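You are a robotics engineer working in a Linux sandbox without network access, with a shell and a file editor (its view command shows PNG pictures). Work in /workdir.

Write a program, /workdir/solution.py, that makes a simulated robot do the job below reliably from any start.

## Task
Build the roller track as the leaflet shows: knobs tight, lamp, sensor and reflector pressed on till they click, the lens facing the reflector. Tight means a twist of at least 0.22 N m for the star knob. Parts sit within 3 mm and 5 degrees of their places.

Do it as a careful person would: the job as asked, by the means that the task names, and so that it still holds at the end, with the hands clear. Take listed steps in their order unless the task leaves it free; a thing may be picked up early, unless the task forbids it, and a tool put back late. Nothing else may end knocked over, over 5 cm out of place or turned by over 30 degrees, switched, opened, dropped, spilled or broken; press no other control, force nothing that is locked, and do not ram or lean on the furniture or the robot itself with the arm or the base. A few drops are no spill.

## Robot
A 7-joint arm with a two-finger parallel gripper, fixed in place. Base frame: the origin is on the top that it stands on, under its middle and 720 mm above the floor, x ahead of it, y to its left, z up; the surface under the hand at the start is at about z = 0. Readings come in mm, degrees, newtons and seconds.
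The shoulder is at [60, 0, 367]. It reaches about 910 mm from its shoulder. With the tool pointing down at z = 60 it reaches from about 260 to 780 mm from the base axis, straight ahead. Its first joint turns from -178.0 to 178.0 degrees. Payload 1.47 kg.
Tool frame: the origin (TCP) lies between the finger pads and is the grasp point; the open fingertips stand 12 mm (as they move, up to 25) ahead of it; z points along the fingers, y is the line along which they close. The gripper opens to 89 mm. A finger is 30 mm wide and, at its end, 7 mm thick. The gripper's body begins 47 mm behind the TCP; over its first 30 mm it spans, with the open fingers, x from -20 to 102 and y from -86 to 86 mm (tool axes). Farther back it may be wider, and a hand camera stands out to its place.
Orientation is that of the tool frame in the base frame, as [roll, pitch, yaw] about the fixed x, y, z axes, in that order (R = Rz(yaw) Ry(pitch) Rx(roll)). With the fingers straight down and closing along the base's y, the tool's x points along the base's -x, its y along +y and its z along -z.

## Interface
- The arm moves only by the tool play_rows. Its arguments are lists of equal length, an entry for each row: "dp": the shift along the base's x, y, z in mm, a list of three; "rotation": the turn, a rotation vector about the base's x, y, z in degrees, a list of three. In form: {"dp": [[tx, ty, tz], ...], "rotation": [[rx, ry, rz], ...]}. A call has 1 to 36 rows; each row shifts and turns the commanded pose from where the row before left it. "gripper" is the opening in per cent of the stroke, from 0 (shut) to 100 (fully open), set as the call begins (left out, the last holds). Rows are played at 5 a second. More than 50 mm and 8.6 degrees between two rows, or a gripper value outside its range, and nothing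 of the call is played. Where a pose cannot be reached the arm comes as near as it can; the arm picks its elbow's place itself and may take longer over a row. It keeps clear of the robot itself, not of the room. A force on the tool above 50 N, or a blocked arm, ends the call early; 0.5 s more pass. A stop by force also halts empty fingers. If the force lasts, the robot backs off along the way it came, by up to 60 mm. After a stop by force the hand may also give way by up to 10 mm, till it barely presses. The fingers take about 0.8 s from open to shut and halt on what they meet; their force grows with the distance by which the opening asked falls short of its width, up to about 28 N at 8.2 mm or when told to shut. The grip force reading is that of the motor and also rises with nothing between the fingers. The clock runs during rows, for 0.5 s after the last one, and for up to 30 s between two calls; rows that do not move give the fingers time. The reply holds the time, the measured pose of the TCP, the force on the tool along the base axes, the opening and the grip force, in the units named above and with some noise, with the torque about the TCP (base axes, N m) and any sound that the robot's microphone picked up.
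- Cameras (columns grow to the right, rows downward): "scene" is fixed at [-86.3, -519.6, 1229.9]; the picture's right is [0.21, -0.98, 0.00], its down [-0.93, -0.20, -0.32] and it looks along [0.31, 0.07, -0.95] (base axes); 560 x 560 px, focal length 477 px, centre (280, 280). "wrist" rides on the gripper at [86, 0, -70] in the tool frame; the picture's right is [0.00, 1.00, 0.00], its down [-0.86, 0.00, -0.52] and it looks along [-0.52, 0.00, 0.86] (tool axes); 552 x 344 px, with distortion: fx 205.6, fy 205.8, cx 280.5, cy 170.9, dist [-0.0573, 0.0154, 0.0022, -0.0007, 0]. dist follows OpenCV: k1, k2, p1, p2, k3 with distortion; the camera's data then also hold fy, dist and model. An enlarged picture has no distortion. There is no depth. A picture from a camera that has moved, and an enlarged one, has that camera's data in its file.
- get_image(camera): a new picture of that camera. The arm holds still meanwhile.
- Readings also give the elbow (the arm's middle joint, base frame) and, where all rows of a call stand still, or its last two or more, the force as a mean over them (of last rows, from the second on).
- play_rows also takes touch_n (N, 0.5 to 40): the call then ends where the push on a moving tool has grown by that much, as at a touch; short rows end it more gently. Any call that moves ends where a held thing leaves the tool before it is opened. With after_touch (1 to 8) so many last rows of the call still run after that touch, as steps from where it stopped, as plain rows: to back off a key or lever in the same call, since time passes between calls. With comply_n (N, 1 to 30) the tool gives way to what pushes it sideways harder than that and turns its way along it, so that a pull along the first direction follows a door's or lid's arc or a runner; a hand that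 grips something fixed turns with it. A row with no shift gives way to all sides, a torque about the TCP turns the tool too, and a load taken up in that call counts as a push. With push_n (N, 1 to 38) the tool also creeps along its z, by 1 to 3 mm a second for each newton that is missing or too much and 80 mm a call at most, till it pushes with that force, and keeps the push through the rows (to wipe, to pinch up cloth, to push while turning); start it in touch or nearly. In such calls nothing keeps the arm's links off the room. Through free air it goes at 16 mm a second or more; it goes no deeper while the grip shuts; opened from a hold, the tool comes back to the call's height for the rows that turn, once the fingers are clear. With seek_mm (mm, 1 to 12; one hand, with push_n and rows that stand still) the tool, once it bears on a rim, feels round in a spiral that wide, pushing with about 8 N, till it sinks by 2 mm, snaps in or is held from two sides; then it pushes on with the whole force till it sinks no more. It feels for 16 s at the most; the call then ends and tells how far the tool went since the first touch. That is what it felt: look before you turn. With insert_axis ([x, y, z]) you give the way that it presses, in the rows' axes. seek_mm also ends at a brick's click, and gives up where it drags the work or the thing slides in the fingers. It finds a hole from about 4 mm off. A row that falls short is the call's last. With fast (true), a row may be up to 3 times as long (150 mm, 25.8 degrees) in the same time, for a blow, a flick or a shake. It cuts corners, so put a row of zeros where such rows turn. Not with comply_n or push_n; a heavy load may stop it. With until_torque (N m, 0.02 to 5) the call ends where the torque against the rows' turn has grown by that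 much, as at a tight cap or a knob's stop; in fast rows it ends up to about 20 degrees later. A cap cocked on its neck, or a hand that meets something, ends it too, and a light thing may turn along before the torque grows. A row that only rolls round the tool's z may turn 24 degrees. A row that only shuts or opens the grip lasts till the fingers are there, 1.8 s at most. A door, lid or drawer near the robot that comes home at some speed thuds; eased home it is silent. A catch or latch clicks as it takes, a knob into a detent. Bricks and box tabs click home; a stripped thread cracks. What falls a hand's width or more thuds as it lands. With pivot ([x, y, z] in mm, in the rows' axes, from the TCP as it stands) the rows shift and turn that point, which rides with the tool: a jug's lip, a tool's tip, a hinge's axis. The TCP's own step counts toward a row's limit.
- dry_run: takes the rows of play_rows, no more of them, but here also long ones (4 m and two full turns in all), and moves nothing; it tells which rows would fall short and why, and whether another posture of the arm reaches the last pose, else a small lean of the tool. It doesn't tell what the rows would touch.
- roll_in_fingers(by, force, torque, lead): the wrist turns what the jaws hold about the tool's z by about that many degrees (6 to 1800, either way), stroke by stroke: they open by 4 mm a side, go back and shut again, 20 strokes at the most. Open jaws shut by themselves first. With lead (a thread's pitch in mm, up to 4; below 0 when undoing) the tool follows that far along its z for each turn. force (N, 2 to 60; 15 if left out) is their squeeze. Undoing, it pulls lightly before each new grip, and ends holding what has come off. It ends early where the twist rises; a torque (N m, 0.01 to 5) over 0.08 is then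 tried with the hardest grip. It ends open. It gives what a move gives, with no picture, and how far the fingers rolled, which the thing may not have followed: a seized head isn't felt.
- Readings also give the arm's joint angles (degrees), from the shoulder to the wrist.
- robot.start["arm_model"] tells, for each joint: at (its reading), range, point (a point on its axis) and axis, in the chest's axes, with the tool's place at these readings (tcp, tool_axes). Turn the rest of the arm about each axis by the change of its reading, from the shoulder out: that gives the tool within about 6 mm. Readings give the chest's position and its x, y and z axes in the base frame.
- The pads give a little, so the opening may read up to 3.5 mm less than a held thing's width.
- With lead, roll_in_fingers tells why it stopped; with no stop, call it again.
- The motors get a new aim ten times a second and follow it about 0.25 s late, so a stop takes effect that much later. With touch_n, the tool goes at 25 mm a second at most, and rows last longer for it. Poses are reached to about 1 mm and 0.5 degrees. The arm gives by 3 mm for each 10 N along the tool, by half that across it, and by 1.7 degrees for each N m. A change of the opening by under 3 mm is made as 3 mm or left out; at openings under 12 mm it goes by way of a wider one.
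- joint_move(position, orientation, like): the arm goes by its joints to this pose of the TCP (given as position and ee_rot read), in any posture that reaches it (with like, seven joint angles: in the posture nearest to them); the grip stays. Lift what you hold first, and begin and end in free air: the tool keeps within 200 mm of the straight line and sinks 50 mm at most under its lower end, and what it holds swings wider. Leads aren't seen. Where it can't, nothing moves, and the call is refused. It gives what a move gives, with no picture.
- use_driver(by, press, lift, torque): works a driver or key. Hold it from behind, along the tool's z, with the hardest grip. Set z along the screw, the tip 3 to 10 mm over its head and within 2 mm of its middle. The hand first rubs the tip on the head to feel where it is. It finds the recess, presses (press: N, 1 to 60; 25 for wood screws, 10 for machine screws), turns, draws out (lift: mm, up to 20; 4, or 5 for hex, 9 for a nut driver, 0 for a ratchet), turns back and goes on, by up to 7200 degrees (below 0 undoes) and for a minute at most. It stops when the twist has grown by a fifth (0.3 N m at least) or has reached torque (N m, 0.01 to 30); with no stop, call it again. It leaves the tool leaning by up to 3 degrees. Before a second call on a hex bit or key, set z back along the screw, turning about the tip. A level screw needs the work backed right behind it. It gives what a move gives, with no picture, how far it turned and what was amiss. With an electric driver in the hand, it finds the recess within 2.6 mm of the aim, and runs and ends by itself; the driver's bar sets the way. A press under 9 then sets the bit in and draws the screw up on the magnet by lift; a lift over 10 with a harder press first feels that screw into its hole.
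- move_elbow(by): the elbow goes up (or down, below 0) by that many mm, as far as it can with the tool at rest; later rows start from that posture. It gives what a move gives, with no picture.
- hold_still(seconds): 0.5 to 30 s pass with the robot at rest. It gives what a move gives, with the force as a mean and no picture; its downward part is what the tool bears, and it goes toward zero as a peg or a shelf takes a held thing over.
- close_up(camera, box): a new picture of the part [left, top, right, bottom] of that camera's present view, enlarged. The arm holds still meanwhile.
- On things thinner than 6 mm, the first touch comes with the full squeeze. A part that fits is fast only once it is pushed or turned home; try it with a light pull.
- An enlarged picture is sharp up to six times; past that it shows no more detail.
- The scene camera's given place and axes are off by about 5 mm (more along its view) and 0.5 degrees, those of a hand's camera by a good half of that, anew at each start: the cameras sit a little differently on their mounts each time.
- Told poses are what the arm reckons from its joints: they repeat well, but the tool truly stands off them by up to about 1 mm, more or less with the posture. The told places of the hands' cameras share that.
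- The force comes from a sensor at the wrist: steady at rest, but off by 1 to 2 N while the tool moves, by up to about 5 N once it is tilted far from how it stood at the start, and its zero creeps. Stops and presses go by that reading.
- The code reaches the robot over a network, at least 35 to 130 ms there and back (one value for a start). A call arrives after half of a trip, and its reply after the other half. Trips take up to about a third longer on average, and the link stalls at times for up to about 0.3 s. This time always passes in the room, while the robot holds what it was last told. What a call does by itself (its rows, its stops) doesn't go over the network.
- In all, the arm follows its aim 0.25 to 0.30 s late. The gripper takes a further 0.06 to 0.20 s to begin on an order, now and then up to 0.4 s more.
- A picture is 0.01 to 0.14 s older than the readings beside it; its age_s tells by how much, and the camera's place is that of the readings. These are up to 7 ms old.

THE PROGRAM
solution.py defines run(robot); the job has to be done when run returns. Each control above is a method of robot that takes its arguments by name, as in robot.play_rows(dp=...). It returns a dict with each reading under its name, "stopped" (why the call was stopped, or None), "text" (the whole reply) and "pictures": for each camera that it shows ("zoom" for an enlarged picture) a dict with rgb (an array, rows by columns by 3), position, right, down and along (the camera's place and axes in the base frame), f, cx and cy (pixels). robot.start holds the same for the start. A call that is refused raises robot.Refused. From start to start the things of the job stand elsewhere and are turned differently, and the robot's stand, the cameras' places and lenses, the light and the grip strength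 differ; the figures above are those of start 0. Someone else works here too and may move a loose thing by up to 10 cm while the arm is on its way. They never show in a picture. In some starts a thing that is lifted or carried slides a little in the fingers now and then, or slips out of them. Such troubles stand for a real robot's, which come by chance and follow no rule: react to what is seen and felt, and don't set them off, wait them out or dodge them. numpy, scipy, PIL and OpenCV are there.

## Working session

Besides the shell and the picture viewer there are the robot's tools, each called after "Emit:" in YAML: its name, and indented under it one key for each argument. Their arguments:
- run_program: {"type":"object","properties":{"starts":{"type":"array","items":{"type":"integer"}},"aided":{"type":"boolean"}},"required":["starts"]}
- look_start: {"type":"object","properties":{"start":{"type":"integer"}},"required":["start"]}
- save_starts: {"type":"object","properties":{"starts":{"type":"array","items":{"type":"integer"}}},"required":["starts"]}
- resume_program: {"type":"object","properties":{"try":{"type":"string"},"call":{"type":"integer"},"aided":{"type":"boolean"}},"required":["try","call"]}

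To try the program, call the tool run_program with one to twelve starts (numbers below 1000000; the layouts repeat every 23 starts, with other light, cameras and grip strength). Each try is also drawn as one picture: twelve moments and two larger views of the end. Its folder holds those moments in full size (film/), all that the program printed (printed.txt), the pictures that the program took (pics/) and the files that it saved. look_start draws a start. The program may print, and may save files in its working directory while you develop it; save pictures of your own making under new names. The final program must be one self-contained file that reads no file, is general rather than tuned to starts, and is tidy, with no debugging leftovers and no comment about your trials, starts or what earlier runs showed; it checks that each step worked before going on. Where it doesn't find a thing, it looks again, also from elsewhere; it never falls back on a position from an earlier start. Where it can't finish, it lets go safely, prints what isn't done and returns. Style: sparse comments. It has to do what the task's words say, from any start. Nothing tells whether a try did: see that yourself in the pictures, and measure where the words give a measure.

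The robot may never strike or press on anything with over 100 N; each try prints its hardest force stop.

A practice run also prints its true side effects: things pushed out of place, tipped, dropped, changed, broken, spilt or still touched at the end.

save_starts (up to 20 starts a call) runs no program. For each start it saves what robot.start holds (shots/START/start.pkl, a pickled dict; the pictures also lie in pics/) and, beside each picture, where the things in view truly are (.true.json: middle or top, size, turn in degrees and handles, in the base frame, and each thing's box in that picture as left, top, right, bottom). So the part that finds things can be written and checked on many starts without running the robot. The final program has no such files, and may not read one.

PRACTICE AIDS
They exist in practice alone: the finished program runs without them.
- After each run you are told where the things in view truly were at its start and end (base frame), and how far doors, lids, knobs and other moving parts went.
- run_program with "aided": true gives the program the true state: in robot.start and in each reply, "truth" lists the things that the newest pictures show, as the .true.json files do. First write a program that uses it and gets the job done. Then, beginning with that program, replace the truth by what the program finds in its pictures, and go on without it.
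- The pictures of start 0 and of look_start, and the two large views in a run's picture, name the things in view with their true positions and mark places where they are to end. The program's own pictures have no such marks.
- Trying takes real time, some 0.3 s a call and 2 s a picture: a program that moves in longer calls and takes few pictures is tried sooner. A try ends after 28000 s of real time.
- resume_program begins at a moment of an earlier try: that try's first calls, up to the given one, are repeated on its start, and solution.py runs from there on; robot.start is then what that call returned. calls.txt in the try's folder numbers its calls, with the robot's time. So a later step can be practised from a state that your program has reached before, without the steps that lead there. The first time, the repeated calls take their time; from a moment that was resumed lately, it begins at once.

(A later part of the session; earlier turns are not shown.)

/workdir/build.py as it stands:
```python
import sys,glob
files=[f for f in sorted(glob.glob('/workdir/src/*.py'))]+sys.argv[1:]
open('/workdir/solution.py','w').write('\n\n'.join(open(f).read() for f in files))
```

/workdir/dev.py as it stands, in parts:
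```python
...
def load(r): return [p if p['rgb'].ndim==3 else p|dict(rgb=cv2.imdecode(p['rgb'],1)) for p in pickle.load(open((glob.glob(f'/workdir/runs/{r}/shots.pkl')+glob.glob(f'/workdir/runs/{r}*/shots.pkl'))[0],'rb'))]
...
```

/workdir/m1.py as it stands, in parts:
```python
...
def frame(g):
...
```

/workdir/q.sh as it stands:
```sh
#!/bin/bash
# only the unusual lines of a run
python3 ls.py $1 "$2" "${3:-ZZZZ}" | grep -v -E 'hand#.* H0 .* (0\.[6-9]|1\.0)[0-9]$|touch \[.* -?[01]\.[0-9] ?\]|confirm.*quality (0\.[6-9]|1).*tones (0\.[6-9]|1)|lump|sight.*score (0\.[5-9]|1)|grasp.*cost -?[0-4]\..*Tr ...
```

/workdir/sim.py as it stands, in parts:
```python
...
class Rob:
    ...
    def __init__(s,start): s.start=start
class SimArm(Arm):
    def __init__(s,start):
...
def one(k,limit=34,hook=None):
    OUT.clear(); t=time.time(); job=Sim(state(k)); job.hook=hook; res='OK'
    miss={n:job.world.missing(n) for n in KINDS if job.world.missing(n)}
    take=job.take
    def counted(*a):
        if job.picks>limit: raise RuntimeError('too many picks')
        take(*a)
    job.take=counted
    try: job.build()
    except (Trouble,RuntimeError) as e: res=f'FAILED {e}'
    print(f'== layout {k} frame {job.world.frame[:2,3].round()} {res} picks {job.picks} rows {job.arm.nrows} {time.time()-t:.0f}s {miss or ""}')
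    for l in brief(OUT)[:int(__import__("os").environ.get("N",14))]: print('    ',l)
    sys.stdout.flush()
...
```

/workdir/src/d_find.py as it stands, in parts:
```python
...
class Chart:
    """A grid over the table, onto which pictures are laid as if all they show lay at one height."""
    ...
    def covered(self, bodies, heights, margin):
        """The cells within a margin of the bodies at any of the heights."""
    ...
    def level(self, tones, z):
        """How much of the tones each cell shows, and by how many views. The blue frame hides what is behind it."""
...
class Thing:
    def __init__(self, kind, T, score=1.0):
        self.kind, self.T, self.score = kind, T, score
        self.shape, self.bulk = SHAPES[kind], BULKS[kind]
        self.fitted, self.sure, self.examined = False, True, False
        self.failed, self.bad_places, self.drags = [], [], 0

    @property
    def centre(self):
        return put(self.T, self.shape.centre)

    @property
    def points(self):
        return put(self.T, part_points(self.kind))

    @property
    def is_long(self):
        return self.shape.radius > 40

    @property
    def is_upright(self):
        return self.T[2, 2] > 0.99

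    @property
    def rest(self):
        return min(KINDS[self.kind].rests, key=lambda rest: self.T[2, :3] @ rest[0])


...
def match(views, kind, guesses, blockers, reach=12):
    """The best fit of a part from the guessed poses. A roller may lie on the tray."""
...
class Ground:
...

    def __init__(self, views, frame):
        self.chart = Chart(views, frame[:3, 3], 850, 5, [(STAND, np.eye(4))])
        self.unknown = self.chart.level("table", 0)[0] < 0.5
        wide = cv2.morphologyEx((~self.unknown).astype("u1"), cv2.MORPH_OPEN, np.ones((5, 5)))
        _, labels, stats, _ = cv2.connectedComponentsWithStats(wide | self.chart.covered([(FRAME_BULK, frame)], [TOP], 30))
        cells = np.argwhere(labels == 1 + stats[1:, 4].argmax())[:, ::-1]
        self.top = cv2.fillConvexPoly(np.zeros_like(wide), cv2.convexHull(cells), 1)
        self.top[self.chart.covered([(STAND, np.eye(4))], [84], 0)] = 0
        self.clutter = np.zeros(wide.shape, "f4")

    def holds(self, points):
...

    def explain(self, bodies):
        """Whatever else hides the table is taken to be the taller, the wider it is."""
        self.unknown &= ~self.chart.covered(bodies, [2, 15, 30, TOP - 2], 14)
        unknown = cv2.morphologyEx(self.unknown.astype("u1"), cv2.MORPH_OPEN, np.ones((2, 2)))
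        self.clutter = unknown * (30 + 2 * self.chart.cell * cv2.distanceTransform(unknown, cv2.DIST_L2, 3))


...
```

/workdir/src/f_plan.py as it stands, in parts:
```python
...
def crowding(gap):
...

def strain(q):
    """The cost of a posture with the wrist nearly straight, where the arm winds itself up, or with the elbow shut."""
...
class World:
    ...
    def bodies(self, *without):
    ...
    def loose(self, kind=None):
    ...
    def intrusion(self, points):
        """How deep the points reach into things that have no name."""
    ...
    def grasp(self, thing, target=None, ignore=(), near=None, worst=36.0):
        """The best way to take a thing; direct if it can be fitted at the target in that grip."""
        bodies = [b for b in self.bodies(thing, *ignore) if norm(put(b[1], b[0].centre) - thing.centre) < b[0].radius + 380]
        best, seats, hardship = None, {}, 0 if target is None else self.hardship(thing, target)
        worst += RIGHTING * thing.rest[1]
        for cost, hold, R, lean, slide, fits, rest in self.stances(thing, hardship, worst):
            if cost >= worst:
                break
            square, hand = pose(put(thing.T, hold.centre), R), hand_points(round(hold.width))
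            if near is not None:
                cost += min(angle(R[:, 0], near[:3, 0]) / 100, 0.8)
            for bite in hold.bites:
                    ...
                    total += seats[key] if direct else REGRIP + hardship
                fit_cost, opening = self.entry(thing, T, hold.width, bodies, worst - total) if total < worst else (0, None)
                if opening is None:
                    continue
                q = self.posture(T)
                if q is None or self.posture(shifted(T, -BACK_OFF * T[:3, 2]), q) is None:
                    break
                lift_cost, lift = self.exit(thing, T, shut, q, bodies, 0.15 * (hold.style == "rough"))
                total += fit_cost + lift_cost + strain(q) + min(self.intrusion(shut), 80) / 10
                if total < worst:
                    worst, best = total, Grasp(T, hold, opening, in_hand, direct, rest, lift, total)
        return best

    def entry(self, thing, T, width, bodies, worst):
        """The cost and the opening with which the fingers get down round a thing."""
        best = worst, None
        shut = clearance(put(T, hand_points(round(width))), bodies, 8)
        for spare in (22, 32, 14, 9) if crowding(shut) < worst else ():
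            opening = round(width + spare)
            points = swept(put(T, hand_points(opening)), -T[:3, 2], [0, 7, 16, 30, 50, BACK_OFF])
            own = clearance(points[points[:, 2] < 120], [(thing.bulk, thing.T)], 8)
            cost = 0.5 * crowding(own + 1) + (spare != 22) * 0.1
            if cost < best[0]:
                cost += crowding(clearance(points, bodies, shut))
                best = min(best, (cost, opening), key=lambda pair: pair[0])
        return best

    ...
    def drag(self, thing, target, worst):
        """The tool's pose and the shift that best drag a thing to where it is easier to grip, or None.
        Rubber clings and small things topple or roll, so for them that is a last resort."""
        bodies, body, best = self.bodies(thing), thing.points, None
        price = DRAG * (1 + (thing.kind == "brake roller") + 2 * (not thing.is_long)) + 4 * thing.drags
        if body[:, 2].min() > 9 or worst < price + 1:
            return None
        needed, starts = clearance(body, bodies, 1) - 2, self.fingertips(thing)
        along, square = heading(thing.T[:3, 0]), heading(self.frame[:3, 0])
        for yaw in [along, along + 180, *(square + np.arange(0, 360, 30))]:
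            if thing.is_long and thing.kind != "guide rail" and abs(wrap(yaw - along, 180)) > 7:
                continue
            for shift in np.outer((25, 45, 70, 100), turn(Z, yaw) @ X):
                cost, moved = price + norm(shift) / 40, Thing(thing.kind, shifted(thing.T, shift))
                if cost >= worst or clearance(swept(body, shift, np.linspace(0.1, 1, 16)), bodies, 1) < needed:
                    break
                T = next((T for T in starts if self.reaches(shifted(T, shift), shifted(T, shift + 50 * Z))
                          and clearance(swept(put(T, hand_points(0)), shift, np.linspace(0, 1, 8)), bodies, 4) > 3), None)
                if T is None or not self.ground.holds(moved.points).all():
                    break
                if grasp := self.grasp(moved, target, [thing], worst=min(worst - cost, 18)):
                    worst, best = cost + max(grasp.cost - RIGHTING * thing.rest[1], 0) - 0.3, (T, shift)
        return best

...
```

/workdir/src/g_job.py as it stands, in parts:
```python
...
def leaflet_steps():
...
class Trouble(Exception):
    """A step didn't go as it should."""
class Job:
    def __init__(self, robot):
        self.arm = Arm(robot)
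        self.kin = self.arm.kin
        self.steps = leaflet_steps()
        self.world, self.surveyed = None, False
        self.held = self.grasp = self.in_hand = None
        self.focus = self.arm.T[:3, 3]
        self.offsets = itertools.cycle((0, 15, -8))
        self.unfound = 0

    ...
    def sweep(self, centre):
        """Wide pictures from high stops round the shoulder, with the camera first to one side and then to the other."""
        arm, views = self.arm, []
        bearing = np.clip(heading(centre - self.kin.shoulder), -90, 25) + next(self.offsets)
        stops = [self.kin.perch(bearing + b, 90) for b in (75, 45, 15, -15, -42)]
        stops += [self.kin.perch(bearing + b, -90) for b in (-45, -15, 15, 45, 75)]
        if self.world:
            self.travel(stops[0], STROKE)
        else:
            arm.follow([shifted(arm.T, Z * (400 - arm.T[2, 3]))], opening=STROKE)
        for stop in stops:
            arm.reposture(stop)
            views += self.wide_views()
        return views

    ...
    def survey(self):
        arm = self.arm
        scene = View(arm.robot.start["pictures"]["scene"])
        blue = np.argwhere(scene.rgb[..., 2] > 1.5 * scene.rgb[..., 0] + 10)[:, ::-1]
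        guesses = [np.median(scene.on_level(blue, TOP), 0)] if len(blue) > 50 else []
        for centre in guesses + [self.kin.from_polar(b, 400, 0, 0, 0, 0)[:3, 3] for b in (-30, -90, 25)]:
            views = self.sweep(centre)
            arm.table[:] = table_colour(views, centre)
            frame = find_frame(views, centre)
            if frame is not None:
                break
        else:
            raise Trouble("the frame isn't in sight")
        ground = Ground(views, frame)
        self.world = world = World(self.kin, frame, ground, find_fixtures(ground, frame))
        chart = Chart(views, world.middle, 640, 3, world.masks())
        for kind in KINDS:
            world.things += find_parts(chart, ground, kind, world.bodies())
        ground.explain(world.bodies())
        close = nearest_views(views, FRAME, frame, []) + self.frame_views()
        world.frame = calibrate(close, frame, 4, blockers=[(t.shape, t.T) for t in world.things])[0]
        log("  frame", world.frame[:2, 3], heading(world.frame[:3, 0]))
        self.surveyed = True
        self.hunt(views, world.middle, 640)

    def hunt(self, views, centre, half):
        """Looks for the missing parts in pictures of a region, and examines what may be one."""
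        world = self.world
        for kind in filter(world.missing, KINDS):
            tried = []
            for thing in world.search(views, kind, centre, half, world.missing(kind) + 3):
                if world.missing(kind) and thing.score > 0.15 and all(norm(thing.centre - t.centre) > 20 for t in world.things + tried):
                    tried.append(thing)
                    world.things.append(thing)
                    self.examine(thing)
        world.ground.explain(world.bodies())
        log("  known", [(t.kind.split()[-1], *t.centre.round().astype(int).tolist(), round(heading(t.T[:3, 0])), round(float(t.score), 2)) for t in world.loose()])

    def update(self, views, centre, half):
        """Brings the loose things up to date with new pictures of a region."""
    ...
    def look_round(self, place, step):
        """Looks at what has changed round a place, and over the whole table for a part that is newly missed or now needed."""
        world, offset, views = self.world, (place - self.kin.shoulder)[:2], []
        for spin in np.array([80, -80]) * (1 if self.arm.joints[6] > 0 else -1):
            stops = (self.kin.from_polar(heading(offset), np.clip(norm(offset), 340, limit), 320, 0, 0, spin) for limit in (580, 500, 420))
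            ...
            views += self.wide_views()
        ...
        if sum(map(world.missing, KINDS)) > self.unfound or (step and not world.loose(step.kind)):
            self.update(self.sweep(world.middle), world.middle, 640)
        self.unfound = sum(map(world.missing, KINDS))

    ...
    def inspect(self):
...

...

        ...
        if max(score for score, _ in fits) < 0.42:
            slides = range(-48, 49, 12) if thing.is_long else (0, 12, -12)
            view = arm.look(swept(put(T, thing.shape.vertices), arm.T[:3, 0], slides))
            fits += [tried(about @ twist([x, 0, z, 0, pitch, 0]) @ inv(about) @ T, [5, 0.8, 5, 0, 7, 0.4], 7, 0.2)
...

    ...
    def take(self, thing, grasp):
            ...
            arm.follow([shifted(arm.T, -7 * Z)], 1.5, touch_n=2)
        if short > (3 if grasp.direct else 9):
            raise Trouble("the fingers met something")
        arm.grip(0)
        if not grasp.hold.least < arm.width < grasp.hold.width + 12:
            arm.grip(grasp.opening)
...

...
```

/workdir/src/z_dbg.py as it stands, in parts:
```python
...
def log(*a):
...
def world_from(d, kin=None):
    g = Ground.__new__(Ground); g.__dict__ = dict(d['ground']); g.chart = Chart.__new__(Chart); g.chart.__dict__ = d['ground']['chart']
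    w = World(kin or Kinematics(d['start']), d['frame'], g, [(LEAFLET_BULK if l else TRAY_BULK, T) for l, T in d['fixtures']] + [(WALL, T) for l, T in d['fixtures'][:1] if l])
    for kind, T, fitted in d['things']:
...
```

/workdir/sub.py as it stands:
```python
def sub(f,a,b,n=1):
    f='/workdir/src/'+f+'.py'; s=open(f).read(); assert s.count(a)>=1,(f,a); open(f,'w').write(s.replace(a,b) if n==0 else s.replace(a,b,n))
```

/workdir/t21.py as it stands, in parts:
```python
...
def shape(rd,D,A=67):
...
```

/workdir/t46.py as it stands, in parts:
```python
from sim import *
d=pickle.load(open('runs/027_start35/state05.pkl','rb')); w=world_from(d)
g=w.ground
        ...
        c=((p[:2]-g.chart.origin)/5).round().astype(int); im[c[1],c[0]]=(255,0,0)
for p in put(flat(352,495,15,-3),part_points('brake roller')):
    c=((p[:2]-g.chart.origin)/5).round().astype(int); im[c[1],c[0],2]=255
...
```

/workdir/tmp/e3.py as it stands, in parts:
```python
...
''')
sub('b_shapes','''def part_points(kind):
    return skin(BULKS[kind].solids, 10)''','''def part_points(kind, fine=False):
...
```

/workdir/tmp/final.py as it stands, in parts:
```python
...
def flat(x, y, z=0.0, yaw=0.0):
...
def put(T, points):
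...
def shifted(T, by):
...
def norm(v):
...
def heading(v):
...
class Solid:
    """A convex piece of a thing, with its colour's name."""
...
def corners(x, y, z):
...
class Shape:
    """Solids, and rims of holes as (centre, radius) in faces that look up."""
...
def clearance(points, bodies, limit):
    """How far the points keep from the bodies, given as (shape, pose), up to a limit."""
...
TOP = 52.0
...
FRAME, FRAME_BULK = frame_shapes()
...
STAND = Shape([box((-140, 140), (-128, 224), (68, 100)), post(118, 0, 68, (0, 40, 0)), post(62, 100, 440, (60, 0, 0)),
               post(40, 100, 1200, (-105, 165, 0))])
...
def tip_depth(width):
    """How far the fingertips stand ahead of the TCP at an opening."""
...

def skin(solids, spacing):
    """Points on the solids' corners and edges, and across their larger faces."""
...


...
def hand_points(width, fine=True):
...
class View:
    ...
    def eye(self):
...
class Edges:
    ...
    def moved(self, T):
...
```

View /workdir/tmp/a.png

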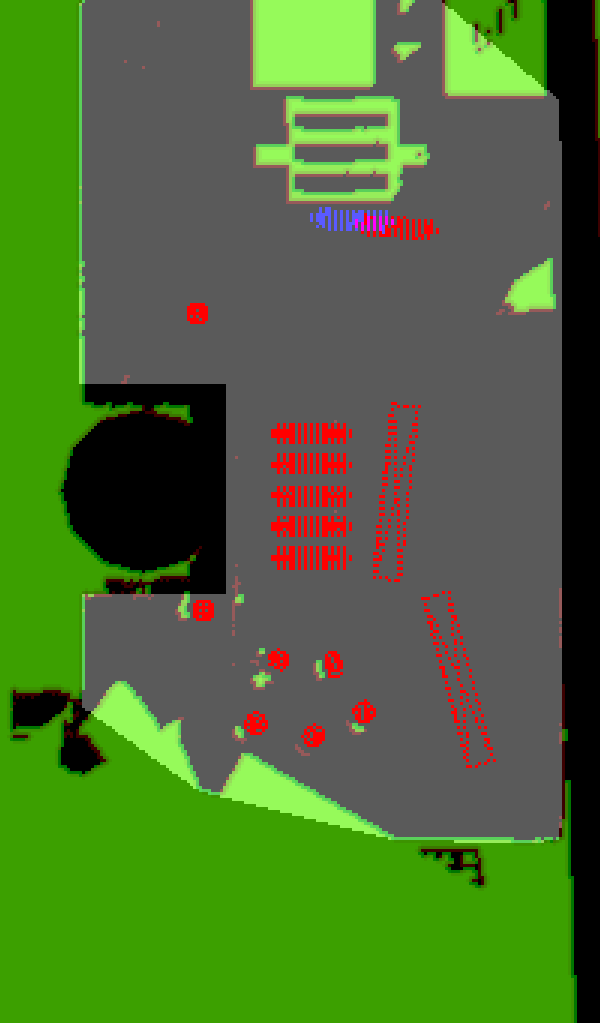

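```bash
cd /workdir; cp -r src src_bak6; python3 - <<'E'
from sub import sub
sub('d_find','''    def __init__(self, views, frame):
        self.chart = Chart(views, frame[:3, 3], 850, 5, [(STAND, np.eye(4))])
        self.unknown = self.chart.level("table", 0)[0] < 0.5
        wide = cv2.morphologyEx((~self.unknown).astype("u1"), cv2.MORPH_OPEN, np.ones((5, 5)))
        _, labels, stats, _ = cv2.connectedComponentsWithStats(wide | self.chart.covered([(FRAME_BULK, frame)], [TOP], 30))
''','''    def __init__(self, views, frame):
        self.frame, self.unknown = frame, True
        self.extend(views)

    def extend(self, views):
        self.chart = Chart(views, self.frame[:3, 3], 850, 5, [(STAND, np.eye(4))])
        self.unknown &= self.chart.level("table", 0)[0] < 0.5
        wide = cv2.morphologyEx((~self.unknown).astype("u1"), cv2.MORPH_OPEN, np.ones((5, 5)))
        _, labels, stats, _ = cv2.connectedComponentsWithStats(wide | self.chart.covered([(FRAME_BULK, self.frame)], [TOP], 30))
''')
sub('d_find','''        self.clutter = np.zeros(wide.shape, "f4")
''','''        self.explain([])
''')
sub('d_find','''    def explain(self, bodies):
        """Whatever else hides the table is taken to be the taller, the wider it is."""
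        self.unknown &= ~self.chart.covered(bodies, [2, 15, 30, TOP - 2], 14)
''','''    def explain(self, bodies, margin=14):
        """Whatever else hides the table is taken to be the taller, the wider it is."""
        self.unknown &= ~self.chart.covered(bodies, [2, 15, 30, TOP - 2], margin)
''')
sub('g_job','''        self.hunt(views, world.middle, 640)

    def hunt''','''        self.hunt(views, world.middle, 640)
        ground.explain(world.bodies())

    def hunt''')
sub('g_job','''        world.ground.explain(world.bodies())
        log("  known"''','''        world.ground.explain(world.bodies(), 3)
        log("  known"''')
sub('g_job','''            self.update(self.sweep(world.middle), world.middle, 640)
''','''            views = self.sweep(world.middle)
            world.ground.extend(views)
            self.update(views, world.middle, 640)
''')
sub('g_job','''        bearing = np.clip(heading(centre - self.kin.shoulder), -90, 25) + next(self.offsets)
''','''        bearing = max(np.clip(heading(centre - self.kin.shoulder), -90, 25) + next(self.offsets), -90)
''')
sub('g_job','itertools.cycle((0, 15, -8))','itertools.cycle((0, -30, 15))')
sub('g_job','''            slides = range(-48, 49, 12) if thing.is_long else (0, 12, -12)
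''','''            slides = 12 * np.arange(-int(thing.shape.radius / 15), thing.shape.radius / 15)
''')
sub('g_job','''        if short > (3 if grasp.direct else 9):
            raise Trouble("the fingers met something")
''','''        if short > (3 if grasp.direct else 9):
            thing.bumps.append((thing.centre, under_fingers(arm.T, arm.width)))
            raise Trouble("the fingers met something")
''')
sub('d_find','''self.failed, self.bad_places, self.drags = [], [], 0''','''self.failed, self.bumps, self.bad_places, self.drags = [], [], [], 0''')
sub('d_find','''    @property
    def is_long(self):''','''    @property
    def felt(self):
        """What the fingers have met beside the thing, where it lies now."""
        return [body for centre, body in self.bumps if norm(centre - self.centre) < 8]

    @property
    def is_long(self):''')
sub('b_shapes','''def skin(solids''','''def under_fingers(T, width):
    """A body from the fingertips down to the table, drawn out to both sides like a wall."""
    tips = [put(T, corners((-40, 40), (s * (width / 2 + 1), s * (width / 2 + 7)), [tip_depth(width)])) for s in (1, -1)]
    return Shape([Solid(np.vstack([tip, tip * [1, 1, 0] - 20 * Z])) for tip in tips]), np.eye(4)


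def skin(solids''')
sub('f_plan','''        bodies = [b for b in self.bodies(thing, *ignore) if norm(put(b[1], b[0].centre) - thing.centre) < b[0].radius + 380]
''','''        bodies = [b for b in self.bodies(thing, *ignore) + thing.felt if norm(put(b[1], b[0].centre) - thing.centre) < b[0].radius + 380]
''')
sub('f_plan','''                total += fit_cost + lift_cost + strain(q) + min(self.intrusion(shut), 80) / 10
''','''                total += fit_cost + lift_cost + strain(q)
''')
sub('f_plan','''                cost += crowding(clearance(points, bodies, shut))
''','''                cost += crowding(clearance(points, bodies, shut)) + min(self.intrusion(points), 80) / 10
''')
sub('f_plan','''                cost, moved = price + norm(shift) / 40, Thing(thing.kind, shifted(thing.T, shift))
''','''                cost, moved = price + norm(shift) / 40, Thing(thing.kind, shifted(thing.T, shift))
                moved.bumps = [(moved.centre, body) for body in thing.felt]
''')
sub('z_dbg','''g.chart.__dict__ = d['ground']['chart']
''','''g.chart.__dict__ = d['ground']['chart']; g.frame = d['ground'].get('frame', d['frame'])
''')
E
cat > t47.py <<'E'
from sim import *
d=pickle.load(open('runs/027_start35/state05.pkl','rb')); w=world_from(d)
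th=w.loose('brake roller')[0]; th.T=flat(351.7,495,15,-3); target=w.frame@leaflet_steps()[5].place
w.ground.explain(w.bodies(),3)
for k in range(4):
    t=time.time(); g=w.grasp(th,target)
    print(round(g.cost,1),g.hold.centre,g.opening,g.T[:3,2],g.direct, 'clear to wall', put(g.T,hand_points(g.opening))[put(g.T,hand_points(g.opening))[:,2]<28][:,1].max().round(1),f'{time.time()-t:.0f}s')
    dr=w.drag(th,target,g.cost); print('  drag',dr and dr[1])
    T=shifted(g.T,Z*(28-put(g.T,hand_points(g.opening))[:,2].min()))
    th.bumps.append((th.centre,under_fingers(T,g.opening))); th.failed.append(g.T)
E
OMP_NUM_THREADS=1 python3 t47.py
```

```text
0.4 [0. 0. 0.] 39 [-0.  0. -1.] True clear to wall 526.2 2s
  drag None
13.9 [72.5  0.   0. ] 40 [-0.  0. -1.] False clear to wall 522.9 4s
  drag None
14.0 [-75.   0.   0.] 30 [-0.  0. -1.] False clear to wall 525.7 4s
  drag None
21.0 [75.  0.  0.] 17 [-0.  0. -1.] False clear to wall 511.3 10s
  drag None
```

```bash
cd /workdir; python3 - <<'E'
from sub import sub
sub('b_shapes','corners((-40, 40), (s *','corners((-90, 90), (s *')
sub('g_job','''                thing.sure = False
                raise Trouble(f"there is no way to grip''','''                thing.sure, thing.bumps = False, []
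                raise Trouble(f"there is no way to grip''')
sub('g_job','''        thing.failed.clear()
''','''        thing.failed, thing.bumps = [], []
''')
E
OMP_NUM_THREADS=1 python3 t47.py; python3 build.py
```

```text
0.4 [0. 0. 0.] 39 [-0.  0. -1.] True clear to wall 526.2 2s
  drag None
21.2 [-75.   0.   0.] 17 [-0.  0. -1.] False clear to wall 519.2 7s
  drag [99.86 -5.23  0.  ]
25.7 [75.  0.  0.] 17 [-0.  0. -1.] False clear to wall 511.3 9s
  drag [99.86 -5.23  0.  ]
Traceback (most recent call last):
  File "/workdir/t47.py", line 7, in <module>
    print(round(g.cost,1),g.hold.centre,g.opening,g.T[:3,2],g.direct, 'clear to wall', put(g.T,hand_points(g.opening))[put(g.T,hand_points(g.opening))[:,2]<28][:,1].max().round(1),f'{time.time()-t:.0f}s')
                ^^^^^^
AttributeError: 'NoneType' object has no attribute 'cost'
```

Emit:
run_program:
  starts: [41,43,44,58,46,47,48,49]

```text
start 41: the program ran to its end; ended at 1436 s after 684 calls; force stops 0; side effects: none; picture: runs/028_start41/film.png
truly, at the start (base frame, mm): steel roller middle [245.0, 95.0, 21.0], turned -90.0 degrees; steel roller middle [245.0, 33.0, 21.0], turned -90.0 degrees; steel roller middle [265.0, -220.0, 15.0], turned -158.0 degrees; steel roller middle [526.0, 198.0, 15.0], turned 71.0 degrees; steel roller middle [401.0, 33.0, 21.0], turned -90.0 degrees; brake roller middle [337.0, -77.0, 18.0], turned 72.0 degrees; guide rail middle [455.0, -251.0, 11.0], turned -91.0 degrees; guide rail middle [456.0, -569.0, 11.0], turned -89.0 degrees; end stop middle [222.0, -674.0, 23.0], turned 93.0 degrees; star knob middle [586.0, -567.0, 18.0], turned 178.0 degrees; star knob middle [117.0, -545.0, 18.0], turned 59.0 degrees; star knob middle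 [378.0, -559.0, 18.0], turned -117.0 degrees; star knob middle [273.0, -358.0, 18.0], turned 15.0 degrees; light sensor middle [51.0, -518.0, 25.0], turned 174.0 degrees; reflector middle [167.0, -776.0, 27.0], turned 48.0 degrees; signal lamp middle [64.0, -403.0, 26.0], turned 133.0 degrees
truly, at the end (base frame, mm): steel roller middle [284.0, -367.0, 44.0], turned -90.0 degrees; steel roller middle [284.0, -264.0, 44.0], turned -90.0 degrees; steel roller middle [283.0, -159.0, 44.0], turned 90.0 degrees; steel roller middle [284.0, -211.0, 44.0], turned -90.0 degrees; steel roller middle [283.0, -316.0, 44.0], turned -90.0 degrees; brake roller middle [284.0, -419.0, 44.0], turned -90.0 degrees; guide rail middle [203.0, -290.0, 63.0], turned 90.0 degrees; guide rail middle [363.0, -291.0, 63.0], turned -90.0 degrees; end stop middle [284.0, -490.0, 75.0], turned 90.0 degrees; star knob middle [197.0, -380.0, 73.0], turned -96.0 degrees; star knob middle [369.0, -200.0, 73.0], turned -121.0 degrees; star knob middle [369.0, -380.0, 73.0], turned -134.0 degrees; star knob middle [197.0, -200.0, 73.0], turned 104.0 degrees; light sensor middle [198.0, -458.0, 77.0], turned -90.0 degrees; reflector middle [369.0, -458.0, 79.0], turned -90.0 degrees; signal lamp middle [369.0, -120.0, 78.0], turned -167.0 degrees

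start 43: the program ran to its end; ended at 1482 s after 721 calls; force stops 0; side effects: none; picture: runs/028_start43/film.png
truly, at the start (base frame, mm): steel roller middle [245.0, 195.0, 21.0], turned -90.0 degrees; steel roller middle [114.0, -190.0, 15.0], turned 56.0 degrees; steel roller middle [245.0, 71.0, 21.0], turned -90.0 degrees; steel roller middle [513.0, 229.0, 15.0], turned -115.0 degrees; steel roller middle [298.0, -83.0, 15.0], turned -28.0 degrees; brake roller middle [401.0, 71.0, 21.0], turned -90.0 degrees; guide rail middle [446.0, -138.0, 11.0], turned 93.0 degrees; guide rail middle [498.0, -493.0, 11.0], turned -117.0 degrees; end stop middle [328.0, -513.0, 23.0], turned -87.0 degrees; star knob middle [224.0, -555.0, 18.0], turned 168.0 degrees; star knob middle [360.0, -681.0, 18.0], turned 173.0 degrees; star knob middle [296.0, -273.0, 18.0], turned 173.0 degrees; star knob middle [316.0, -337.0, 18.0], turned -149.0 degrees; light sensor middle [115.0, -420.0, 25.0], turned 45.0 degrees; reflector middle [56.0, -278.0, 27.0], turned 8.0 degrees; signal lamp middle [170.0, -591.0, 26.0], turned -89.0 degrees
truly, at the end (base frame, mm): steel roller middle [284.0, -269.0, 44.0], turned -90.0 degrees; steel roller middle [284.0, -217.0, 44.0], turned -90.0 degrees; steel roller middle [284.0, -165.0, 44.0], turned 90.0 degrees; steel roller middle [284.0, -113.0, 44.0], turned -90.0 degrees; steel roller middle [283.0, -60.0, 44.0], turned 90.0 degrees; brake roller middle [284.0, -321.0, 44.0], turned -90.0 degrees; guide rail middle [363.0, -190.0, 63.0], turned -90.0 degrees; guide rail middle [204.0, -191.0, 63.0], turned 90.0 degrees; end stop middle [283.0, -390.0, 75.0], turned -90.0 degrees; star knob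 middle [369.0, -280.0, 73.0], turned 177.0 degrees; star knob middle [197.0, -100.0, 73.0], turned 114.0 degrees; star knob middle [369.0, -100.0, 73.0], turned 77.0 degrees; star knob middle [197.0, -280.0, 73.0], turned 139.0 degrees; light sensor middle [198.0, -358.0, 77.0], turned -90.0 degrees; reflector middle [369.0, -358.0, 79.0], turned -90.0 degrees; signal lamp middle [369.0, -20.0, 78.0], turned 7.0 degrees

start 44: the program ran to its end; ended at 1507 s after 690 calls; force stops 0; side effects: none; picture: runs/028_start44/film.png
truly, at the start (base frame, mm): steel roller middle [245.0, 95.0, 21.0], turned -90.0 degrees; steel roller middle [245.0, 33.0, 21.0], turned -90.0 degrees; steel roller middle [245.0, -29.0, 21.0], turned -90.0 degrees; steel roller middle [399.0, 184.0, 15.0], turned 93.0 degrees; steel roller middle [401.0, 33.0, 21.0], turned -90.0 degrees; brake roller middle [401.0, -29.0, 21.0], turned -90.0 degrees; guide rail middle [426.0, -259.0, 11.0], turned -80.0 degrees; guide rail middle [459.0, -653.0, 11.0], turned 93.0 degrees; end stop middle [253.0, -642.0, 23.0], turned -51.0 degrees; star knob middle [16.0, -440.0, 18.0], turned -95.0 degrees; star knob middle [392.0, -578.0, 18.0], turned 2.0 degrees; star knob middle [296.0, -451.0, 18.0], turned -157.0 degrees; star knob middle [99.0, -660.0, 18.0], turned -87.0 degrees; light sensor middle [288.0, -346.0, 25.0], turned -86.0 degrees; reflector middle [518.0, -522.0, 27.0], turned -99.0 degrees; signal lamp middle [347.0, -748.0, 26.0], turned -176.0 degrees
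truly, at the end (base frame, mm): steel roller middle [283.0, -211.0, 44.0], turned -90.0 degrees; steel roller middle [283.0, -317.0, 44.0], turned -90.0 degrees; steel roller middle [284.0, -263.0, 44.0], turned -90.0 degrees; steel roller middle [283.0, -368.0, 44.0], turned 90.0 degrees; steel roller middle [283.0, -161.0, 44.0], turned -90.0 degrees; brake roller middle [283.0, -420.0, 44.0], turned -90.0 degrees; guide rail middle [203.0, -290.0, 63.0], turned 90.0 degrees; guide rail middle [363.0, -290.0, 63.0], turned -90.0 degrees; end stop middle [283.0, -490.0, 75.0], turned -90.0 degrees; star knob middle [369.0, -200.0, 73.0], turned -179.0 degrees; star knob middle [369.0, -380.0, 73.0], turned -18.0 degrees; star knob middle [197.0, -200.0, 73.0], turned 168.0 degrees; star knob middle [197.0, -380.0, 73.0], turned -94.0 degrees; light sensor middle [198.0, -458.0, 77.0], turned -90.0 degrees; reflector middle [369.0, -458.0, 79.0], turned -90.0 degrees; signal lamp middle [369.0, -120.0, 78.0], turned -100.0 degrees

start 58: the program ran to its end; ended at 2052 s after 959 calls; force stops 0; side effects: none; picture: runs/028_start58/film.png
truly, at the start (base frame, mm): steel roller middle [245.0, 395.0, 21.0], turned -90.0 degrees; steel roller middle [245.0, 333.0, 21.0], turned -90.0 degrees; steel roller middle [245.0, 271.0, 21.0], turned -90.0 degrees; steel roller middle [401.0, 395.0, 21.0], turned -90.0 degrees; steel roller middle [401.0, 333.0, 21.0], turned -90.0 degrees; brake roller middle [425.0, 483.0, 15.0], turned 85.0 degrees; guide rail middle [424.0, 42.0, 11.0], turned -96.0 degrees; guide rail middle [527.0, -271.0, 11.0], turned -75.0 degrees; end stop middle [-16.0, -320.0, 23.0], turned 39.0 degrees; star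 knob middle [289.0, 31.0, 18.0], turned -6.0 degrees; star knob middle [287.0, -363.0, 18.0], turned 4.0 degrees; star knob middle [190.0, -343.0, 18.0], turned -137.0 degrees; light sensor middle [320.0, -245.0, 25.0], turned -171.0 degrees; reflector middle [231.0, -236.0, 27.0], turned -31.0 degrees; signal lamp middle [371.0, -324.0, 26.0], turned -91.0 degrees; leaflet middle [599.0, 109.0, 133.0], turned -91.0 degrees
truly, at the end (base frame, mm): steel roller middle [284.0, -15.0, 44.0], turned -90.0 degrees; steel roller middle [284.0, 139.0, 44.0], turned -90.0 degrees; steel roller middle [284.0, 87.0, 44.0], turned -90.0 degrees; steel roller middle [283.0, -69.0, 44.0], turned -90.0 degrees; steel roller middle [284.0, 37.0, 44.0], turned -90.0 degrees; brake roller middle [284.0, -120.0, 44.0], turned -90.0 degrees; guide rail middle [204.0, 9.0, 63.0], turned 90.0 degrees; guide rail middle [364.0, 9.0, 63.0], turned -90.0 degrees; end stop middle [282.0, -190.0, 75.0], turned 90.0 degrees; star knob middle [369.0, 100.0, 73.0], turned 46.0 degrees; star knob middle [369.0, -80.0, 73.0], turned 12.0 degrees; star knob middle [197.0, 100.0, 73.0], turned -169.0 degrees; star knob middle [197.0, -80.0, 73.0], turned 168.0 degrees; light sensor middle [198.0, -158.0, 77.0], turned -90.0 degrees; reflector middle [369.0, -158.0, 79.0], turned -90.0 degrees; signal lamp middle [369.0, 180.0, 78.0], turned -1.0 degrees

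start 46: the program ran to its end; ended at 1915 s after 835 calls; force stops 0; side effects: none; picture: runs/028_start46/film.png
truly, at the start (base frame, mm): steel roller middle [63.0, -297.0, 15.0], turned 29.0 degrees; steel roller middle [195.0, -17.0, 21.0], turned -90.0 degrees; steel roller middle [195.0, -79.0, 21.0], turned -90.0 degrees; steel roller middle [428.0, 110.0, 15.0], turned 74.0 degrees; steel roller middle [351.0, -17.0, 21.0], turned -90.0 degrees; brake roller middle [351.0, -79.0, 21.0], turned -90.0 degrees; guide rail middle [356.0, -370.0, 11.0], turned -90.0 degrees; guide rail middle [422.0, -752.0, 11.0], turned -142.0 degrees; end stop middle [171.0, -669.0, 23.0], turned -72.0 degrees; star knob middle [233.0, -309.0, 18.0], turned -79.0 degrees; star knob middle [-42.0, -552.0, 18.0], turned 148.0 degrees; star knob middle [66.0, -405.0, 18.0], turned -145.0 degrees; star knob middle [76.0, -483.0, 18.0], turned 144.0 degrees; light sensor middle [232.0, -375.0, 25.0], turned -17.0 degrees; reflector middle [579.0, -490.0, 27.0], turned 94.0 degrees; signal lamp middle [244.0, -781.0, 26.0], turned -93.0 degrees
truly, at the end (base frame, mm): steel roller middle [234.0, -211.0, 44.0], turned 90.0 degrees; steel roller middle [234.0, -417.0, 44.0], turned -90.0 degrees; steel roller middle [234.0, -367.0, 44.0], turned -90.0 degrees; steel roller middle [233.0, -314.0, 44.0], turned 90.0 degrees; steel roller middle [233.0, -261.0, 44.0], turned -90.0 degrees; brake roller middle [234.0, -469.0, 44.0], turned -90.0 degrees; guide rail middle [154.0, -341.0, 63.0], turned 90.0 degrees; guide rail middle [314.0, -341.0, 63.0], turned -90.0 degrees; end stop middle [233.0, -540.0, 75.0], turned -90.0 degrees; star knob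 middle [147.0, -250.0, 73.0], turned -29.0 degrees; star knob middle [147.0, -430.0, 73.0], turned 111.0 degrees; star knob middle [319.0, -250.0, 73.0], turned -17.0 degrees; star knob middle [319.0, -430.0, 73.0], turned 148.0 degrees; light sensor middle [148.0, -508.0, 77.0], turned -90.0 degrees; reflector middle [319.0, -508.0, 79.0], turned -90.0 degrees; signal lamp middle [319.0, -170.0, 78.0], turned -18.0 degrees

start 47: the program ran to its end; ended at 1461 s after 675 calls; force stops 0; side effects: none; picture: runs/028_start47/film.png
truly, at the start (base frame, mm): steel roller middle [245.0, 95.0, 21.0], turned -90.0 degrees; steel roller middle [245.0, 33.0, 21.0], turned -90.0 degrees; steel roller middle [245.0, -29.0, 21.0], turned -90.0 degrees; steel roller middle [552.0, 85.0, 15.0], turned -59.0 degrees; steel roller middle [386.0, 31.0, 21.0], turned 171.0 degrees; brake roller middle [297.0, -320.0, 15.0], turned 15.0 degrees; guide rail middle [422.0, -253.0, 11.0], turned -94.0 degrees; guide rail middle [466.0, -578.0, 11.0], turned -18.0 degrees; end stop middle [398.0, -744.0, 23.0], turned 178.0 degrees; star knob middle [428.0, -454.0, 18.0], turned 48.0 degrees; star knob middle [260.0, -648.0, 18.0], turned -145.0 degrees; star knob middle [236.0, -717.0, 18.0], turned 39.0 degrees; star knob middle [81.0, -757.0, 18.0], turned -48.0 degrees; light sensor middle [160.0, -450.0, 25.0], turned -138.0 degrees; reflector middle [257.0, -446.0, 27.0], turned 55.0 degrees; signal lamp middle [151.0, -600.0, 26.0], turned 85.0 degrees
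truly, at the end (base frame, mm): steel roller middle [284.0, -367.0, 44.0], turned -90.0 degrees; steel roller middle [284.0, -263.0, 44.0], turned -90.0 degrees; steel roller middle [284.0, -212.0, 44.0], turned -90.0 degrees; steel roller middle [283.0, -159.0, 44.0], turned -90.0 degrees; steel roller middle [284.0, -315.0, 44.0], turned 90.0 degrees; brake roller middle [283.0, -420.0, 44.0], turned 90.0 degrees; guide rail middle [203.0, -291.0, 63.0], turned 90.0 degrees; guide rail middle [363.0, -291.0, 63.0], turned -90.0 degrees; end stop middle [283.0, -490.0, 75.0], turned -90.0 degrees; star knob middle [369.0, -200.0, 73.0], turned 121.0 degrees; star knob middle [369.0, -380.0, 73.0], turned -138.0 degrees; star knob middle [197.0, -200.0, 73.0], turned 102.0 degrees; star knob middle [197.0, -380.0, 73.0], turned 14.0 degrees; light sensor middle [198.0, -458.0, 77.0], turned -90.0 degrees; reflector middle [369.0, -458.0, 79.0], turned -90.0 degrees; signal lamp middle [369.0, -120.0, 78.0], turned 160.0 degrees

start 48: the program ran to its end; ended at 1573 s after 736 calls; force stops 0; side effects: none; picture: runs/028_start48/film.png
truly, at the start (base frame, mm): steel roller middle [272.0, -78.0, 15.0], turned -87.0 degrees; steel roller middle [245.0, 33.0, 21.0], turned -90.0 degrees; steel roller middle [102.0, -248.0, 15.0], turned 179.0 degrees; steel roller middle [472.0, 168.0, 15.0], turned 70.0 degrees; steel roller middle [401.0, 33.0, 21.0], turned -90.0 degrees; brake roller middle [401.0, -29.0, 21.0], turned -90.0 degrees; guide rail middle [429.0, -247.0, 11.0], turned -101.0 degrees; guide rail middle [430.0, -579.0, 11.0], turned 93.0 degrees; end stop middle [278.0, -276.0, 23.0], turned 174.0 degrees; star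 knob middle [267.0, -786.0, 18.0], turned -71.0 degrees; star knob middle [268.0, -391.0, 18.0], turned 137.0 degrees; star knob middle [320.0, -554.0, 18.0], turned -137.0 degrees; star knob middle [76.0, -571.0, 18.0], turned -134.0 degrees; light sensor middle [566.0, -528.0, 25.0], turned 0.0 degrees; reflector middle [163.0, -557.0, 27.0], turned 2.0 degrees; signal lamp middle [204.0, -640.0, 26.0], turned 17.0 degrees
truly, at the end (base frame, mm): steel roller middle [283.0, -368.0, 44.0], turned -90.0 degrees; steel roller middle [283.0, -264.0, 44.0], turned -90.0 degrees; steel roller middle [283.0, -159.0, 44.0], turned -90.0 degrees; steel roller middle [284.0, -213.0, 44.0], turned 90.0 degrees; steel roller middle [282.0, -316.0, 44.0], turned -90.0 degrees; brake roller middle [283.0, -419.0, 44.0], turned -90.0 degrees; guide rail middle [204.0, -291.0, 63.0], turned 90.0 degrees; guide rail middle [363.0, -291.0, 63.0], turned -90.0 degrees; end stop middle [282.0, -490.0, 75.0], turned 90.0 degrees; star knob middle [197.0, -380.0, 73.0], turned 27.0 degrees; star knob middle [369.0, -200.0, 73.0], turned -62.0 degrees; star knob middle [369.0, -380.0, 73.0], turned -137.0 degrees; star knob middle [197.0, -200.0, 73.0], turned -134.0 degrees; light sensor middle [198.0, -458.0, 77.0], turned -90.0 degrees; reflector middle [369.0, -458.0, 79.0], turned -90.0 degrees; signal lamp middle [369.0, -120.0, 78.0], turned 76.0 degrees

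start 49: the program ran to its end; ended at 1471 s after 701 calls; force stops 0; side effects: none; picture: runs/028_start49/film.png
truly, at the start (base frame, mm): steel roller middle [245.0, 195.0, 21.0], turned -90.0 degrees; steel roller middle [245.0, 133.0, 21.0], turned -90.0 degrees; steel roller middle [245.0, 71.0, 21.0], turned -90.0 degrees; steel roller middle [562.0, 176.0, 15.0], turned 97.0 degrees; steel roller middle [401.0, 133.0, 21.0], turned -90.0 degrees; brake roller middle [401.0, 71.0, 21.0], turned -90.0 degrees; guide rail middle [434.0, -146.0, 11.0], turned 86.0 degrees; guide rail middle [452.0, -465.0, 11.0], turned -90.0 degrees; end stop middle [364.0, -418.0, 23.0], turned -91.0 degrees; star knob middle [361.0, -535.0, 18.0], turned 27.0 degrees; star knob middle [306.0, -330.0, 18.0], turned 165.0 degrees; star knob middle [98.0, -275.0, 18.0], turned -34.0 degrees; star knob middle [130.0, -444.0, 18.0], turned -159.0 degrees; light sensor middle [227.0, -522.0, 25.0], turned 68.0 degrees; reflector middle [134.0, -675.0, 27.0], turned -22.0 degrees; signal lamp middle [550.0, -613.0, 26.0], turned -151.0 degrees
truly, at the end (base frame, mm): steel roller middle [282.0, -269.0, 44.0], turned -90.0 degrees; steel roller middle [283.0, -111.0, 44.0], turned -90.0 degrees; steel roller middle [283.0, -61.0, 44.0], turned -90.0 degrees; steel roller middle [283.0, -165.0, 44.0], turned 90.0 degrees; steel roller middle [283.0, -217.0, 44.0], turned -90.0 degrees; brake roller middle [283.0, -319.0, 44.0], turned -90.0 degrees; guide rail middle [203.0, -190.0, 63.0], turned 90.0 degrees; guide rail middle [363.0, -190.0, 63.0], turned -90.0 degrees; end stop middle [283.0, -391.0, 75.0], turned -90.0 degrees; star knob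 middle [197.0, -100.0, 73.0], turned 5.0 degrees; star knob middle [197.0, -280.0, 73.0], turned -94.0 degrees; star knob middle [369.0, -100.0, 73.0], turned 134.0 degrees; star knob middle [369.0, -280.0, 73.0], turned -126.0 degrees; light sensor middle [198.0, -358.0, 77.0], turned -90.0 degrees; reflector middle [369.0, -358.0, 79.0], turned -90.0 degrees; signal lamp middle [369.0, -20.0, 78.0], turned -100.0 degrees
```

```bash
cd /workdir; cat > chk.py <<'E'
import sys,glob,re
for d in sorted(glob.glob(f'runs/{sys.argv[1]}_start*')):
    t=open(d+'/log.txt').read()
    steps=re.split(r'\nSTEP ',t)
    tw=[]
    for s in steps:
        if re.match(r'\d+ star knob',s):
            rows=re.findall(r'twists \[(.*?)\]',s); tw.append([round(sorted(map(float,r.split(',')))[-2:][0],2) for r in rows])
    print(d[5:],'snaps',t.count("'snap'"),'thuds',t.count('thud'),'crack',t.count('crack'),'troubles',re.findall(r'TROUBLE (?:the )?(.*)',t),tw)
E
python3 chk.py 027; python3 chk.py 028; cat runs/028_start58/printed.txt; for s in 58 46; do echo "=== $s"; ./q.sh 028_start$s 'STEP 0' | grep -v -E "twists|snap" | head -60; done
```

```text
027_start35 snaps 0 thuds 0 crack 0 troubles ['fingers missed the brake roller', 'fingers met something', 'fingers met something', 'fingers met something', 'fingers met something', 'fingers met something', 'fingers met something', 'fingers met something', 'fingers met something'] []
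027_start37 snaps 3 thuds 0 crack 0 troubles ["guide rail won't go on"] [[0.4], [0.38], [0.4], [0.36]]
027_start38 snaps 3 thuds 0 crack 0 troubles [] [[0.4], [0.36], [0.37], [0.4]]
027_start39 snaps 3 thuds 0 crack 0 troubles ['steel roller slipped out'] [[0.37], [0.38], [0.37], [0.36]]
027_start42 snaps 3 thuds 0 crack 0 troubles [] [[0.41], [0.37], [0.46], [0.38]]
027_start45 snaps 3 thuds 0 crack 0 troubles ['steel roller slipped out', 'steel roller slipped out'] [[0.37], [0.38], [0.38], [-0.01, 0.01, 0.41]]
028_start41 snaps 3 thuds 0 crack 0 troubles [] [[0.38], [0.36], [0.38], [0.03, 0.09, 0.5]]
028_start43 snaps 3 thuds 0 crack 0 troubles [] [[0.36], [0.41], [0.03, 0.37], [0.41]]
028_start44 snaps 3 thuds 0 crack 0 troubles ['fingers met something'] [[0.37], [0.36], [0.4], [0.43]]
028_start46 snaps 3 thuds 0 crack 0 troubles ["guide rail won't go on"] [[0.39], [0.39], [0.38], [0.41]]
028_start47 snaps 3 thuds 0 crack 0 troubles [] [[0.4], [0.36], [0.41], [0.36]]
028_start48 snaps 3 thuds 0 crack 0 troubles ['steel roller slipped out'] [[0.43], [0.37], [0.36], [0.38]]
028_start49 snaps 3 thuds 0 crack 0 troubles [] [[0.4], [0.38], [0.36], [0.37]]
028_start58 snaps 3 thuds 0 crack 0 troubles ['brake roller slipped out', 'fingers met something', 'guide rail slipped out', 'a part is caught', 'fingers met something'] [[0.39], [0.38], [0.41], [0.39]]
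=== 58
[0 steel roller]
 grasp star knob cost 1.8 h[28.] open 52 direct False z [-0.21 0.03 -0.98] rest 0
 park star knob at [94. 341. 0.] up [0. 0. 1.] z [-0.18 -0.1 -0.98]
[5 brake roller]
   ! 457.0  7: the held thing left the tool
TROUBLE the brake roller slipped out
 examined brake roller [378.9 501.6 14.7] up [0. 0. 1.] yaw 173 [0.83, 0.01]
TROUBLE the fingers met something
 examined brake roller [378.6 501.6 15. ] up [0. -0. 1.] yaw -7 [0.84, 0.01]
 drag brake roller cost 40.0 by [99. -11. 0.]
 examined brake roller [474.6 490.8 15. ] up [-0. 0. 1.] yaw 171 [0.93, 0.0]
 unwind [23. -18. -56. 118. -15. 73. -15.]
[7 guide rail]
 drag guide rail cost 11.4 by [39. -22. 0.]
 examined guide rail [461.7 23.3 11. ] up [0. 0. 1.] yaw -91 [0.82, 0.82]
   ! 760.7  6: the held thing left the tool
TROUBLE the guide rail slipped out
 examined guide rail [463.3 23.2 11. ] up [0. 0. 1.] yaw -91 [0.83, 0.45]
[8 star knob]
 felt [0.0 -0.7 5.9]
[9 star knob]
 felt [-0.3 -0.6 5.6]
[10 star knob]
 touch [-0.0 -0.5 15.4]
 felt [0.0 -2.0 10.7]
TROUBLE a part is caught
 examined star knob [197.7 100.4 79.5] up [0. 0. 1.] yaw -15 [0.84, 0.33]
[11 star knob]
 felt [-1.7 -0.5 7.7]
[12 end stop]
 grasp end stop cost 5.1 h[30.] open 33 direct True z [-0. 0. -1.] rest 0
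[13 reflector calls]
 grasp reflector cost 5.4 hold [0. 0.1 41. ] open 18 direct True z [-0.35 0.2 -0.91] rest 0
TROUBLE the fingers met something
 examined reflector [231.4 -235.9 27. ] up [0. 0. 1.] yaw 149 [0.46, 0.45, 0.04, 0.0]
 drag reflector cost 28.2 by [0. -70. 0.]
 examined reflector [216.4 -295.2 8.1] up [-0. -0.99 -0.15] yaw -176 [0.74, 0.18]
 grasp reflector cost 36.2 h[36.] open 52 direct False z [0. 0.05 -1. ] rest 1
 park reflector at [527. -186. 18.] up [0. -1. -0.2] z [0.07 0.12 -0.99]
 hand#136 H1 -0.3 -0.4 1.2 3.6 0.83
 examined reflector [514.2 -209.1 8.3] up [-0.01 -0.99 -0.15] yaw 150 [0.67, 0.29]
 grasp reflector cost 19.2 h[36.] open 52 direct False z [0.42 0.72 -0.55] rest 0
 park reflector at [504. -199. 0.] up [0. 0. 1.] z [0.17 0.65 -0.74]
 hand#142 H0 -0.6 -0.5 -0.4 0.0 0.52
[14 light sensor]
[15 signal lamp]
=== 46
[0 steel roller]
 grasp light sensor cost 1.2 h[38.] open 44 direct False z [0. 0. -1.] rest 0
 park light sensor at [63. -591. 0.] up [0. 0. 1.] z [0. 0. -1.]
 grasp star knob cost 1.1 h[28.] open 52 direct False z [-0. -0. -1.] rest 0
 park star knob at [-16. -449. 0.] up [0. 0. 1.] z [-0. -0. -1.]
[3 steel roller]
 examined steel roller [195.3 -78.4 21.1] up [-0. -0. 1.] yaw -0 [0.61, 0.04]
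 drag steel roller cost 40.0 by [25. -0. 0.]
 examined steel roller [216.7 -78.8 20.5] up [0.01 0. 1. ] yaw 1 [0.65, 0.64]
 grasp steel roller cost 7.0 h[0.] open 52 direct True z [-0.4 -0. -0.92] rest 0
[4 steel roller]
 examined steel roller [194.7 -16.4 20.6] up [0. -0. 1.] yaw -0 [0.58, 0.58]
 drag steel roller cost 40.0 by [70. -0. 0.]
 sight#56 steel roller [194.4 -18.2 16.9] moved [-0.2 -1.8 -3.7 -0. 4.2 -2.1] score 0.47
 examined steel roller [209.3 -16.3 20.4] up [-0. 0. 1.] yaw 180 [0.57, 0.0]
 grasp steel roller cost 6.5 h[0.] open 52 direct True z [-0.41 0. -0.91] rest 0
[6 guide rail]
 drag guide rail cost 10.4 by [-50. 87. 0.]
   ! 682.3 {'out of reach approached as far as the arm can': 'row 2 (row 2: the arm is stretched; short by 0.0 mm and 0.0 degrees)
 examined guide rail [373.8 -667. 11. ] up [0. 0. 1.] yaw -131 [0.98, 0.79]
 hand#74 H2 0.6 -0.7 -8.9 -1.7 0.81
 felt [1.0 -0.3 9.2]
 touch [0.4 -0.1 14.1]
 felt [0.5 -0.4 13.9]
 touch [0.4 -1.1 17.3]
 felt [0.4 -1.1 17.0]
 touch [-0.5 1.2 19.9]
 felt [0.7 0.7 18.2]
 touch [1.0 0.0 19.0 ]
 felt [0.8 0.0 18.7]
 touch [-1.7 -0.0 19.7]
 felt [-1.5 -0.8 19.4]
TROUBLE the guide rail won't go on
 hand#80 H1 -1.2 -0.2 19.0 -0.1 0.92
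 park guide rail at [504. 181. 0.] up [0. 0. 1.] z [-0.01 0.05 -1. ]
[7 guide rail]
 examined guide rail [356.1 -370.3 11. ] up [0. 0. 1.] yaw -91 [0.95, 0.14]
 drag guide rail cost 26.1 by [39. -23. 0.]
 sight#93 guide rail [356.1 -370.3 11. ] moved [0. 0. 0. 0. 0. 0.] score 0.00
 examined guide rail [404. -422.7 11. ] up [0. 0. 1.] yaw -89 [0.98, 0.97]
 examined guide rail [439.1 -444.5 11. ] up [0. 0. 1.] yaw -87 [0.91, 0.91]
[8 star knob]
[9 star knob]
[10 star knob]
 touch [-0.5 -0.6 5.9]
[11 star knob]
[13 reflector calls]
 grasp reflector cost 8.2 hold [0. 0.1 41. ] open 31 direct True z [0.1 0.11 -0.99] rest 0
[14 light sensor]
[15 signal lamp]
```

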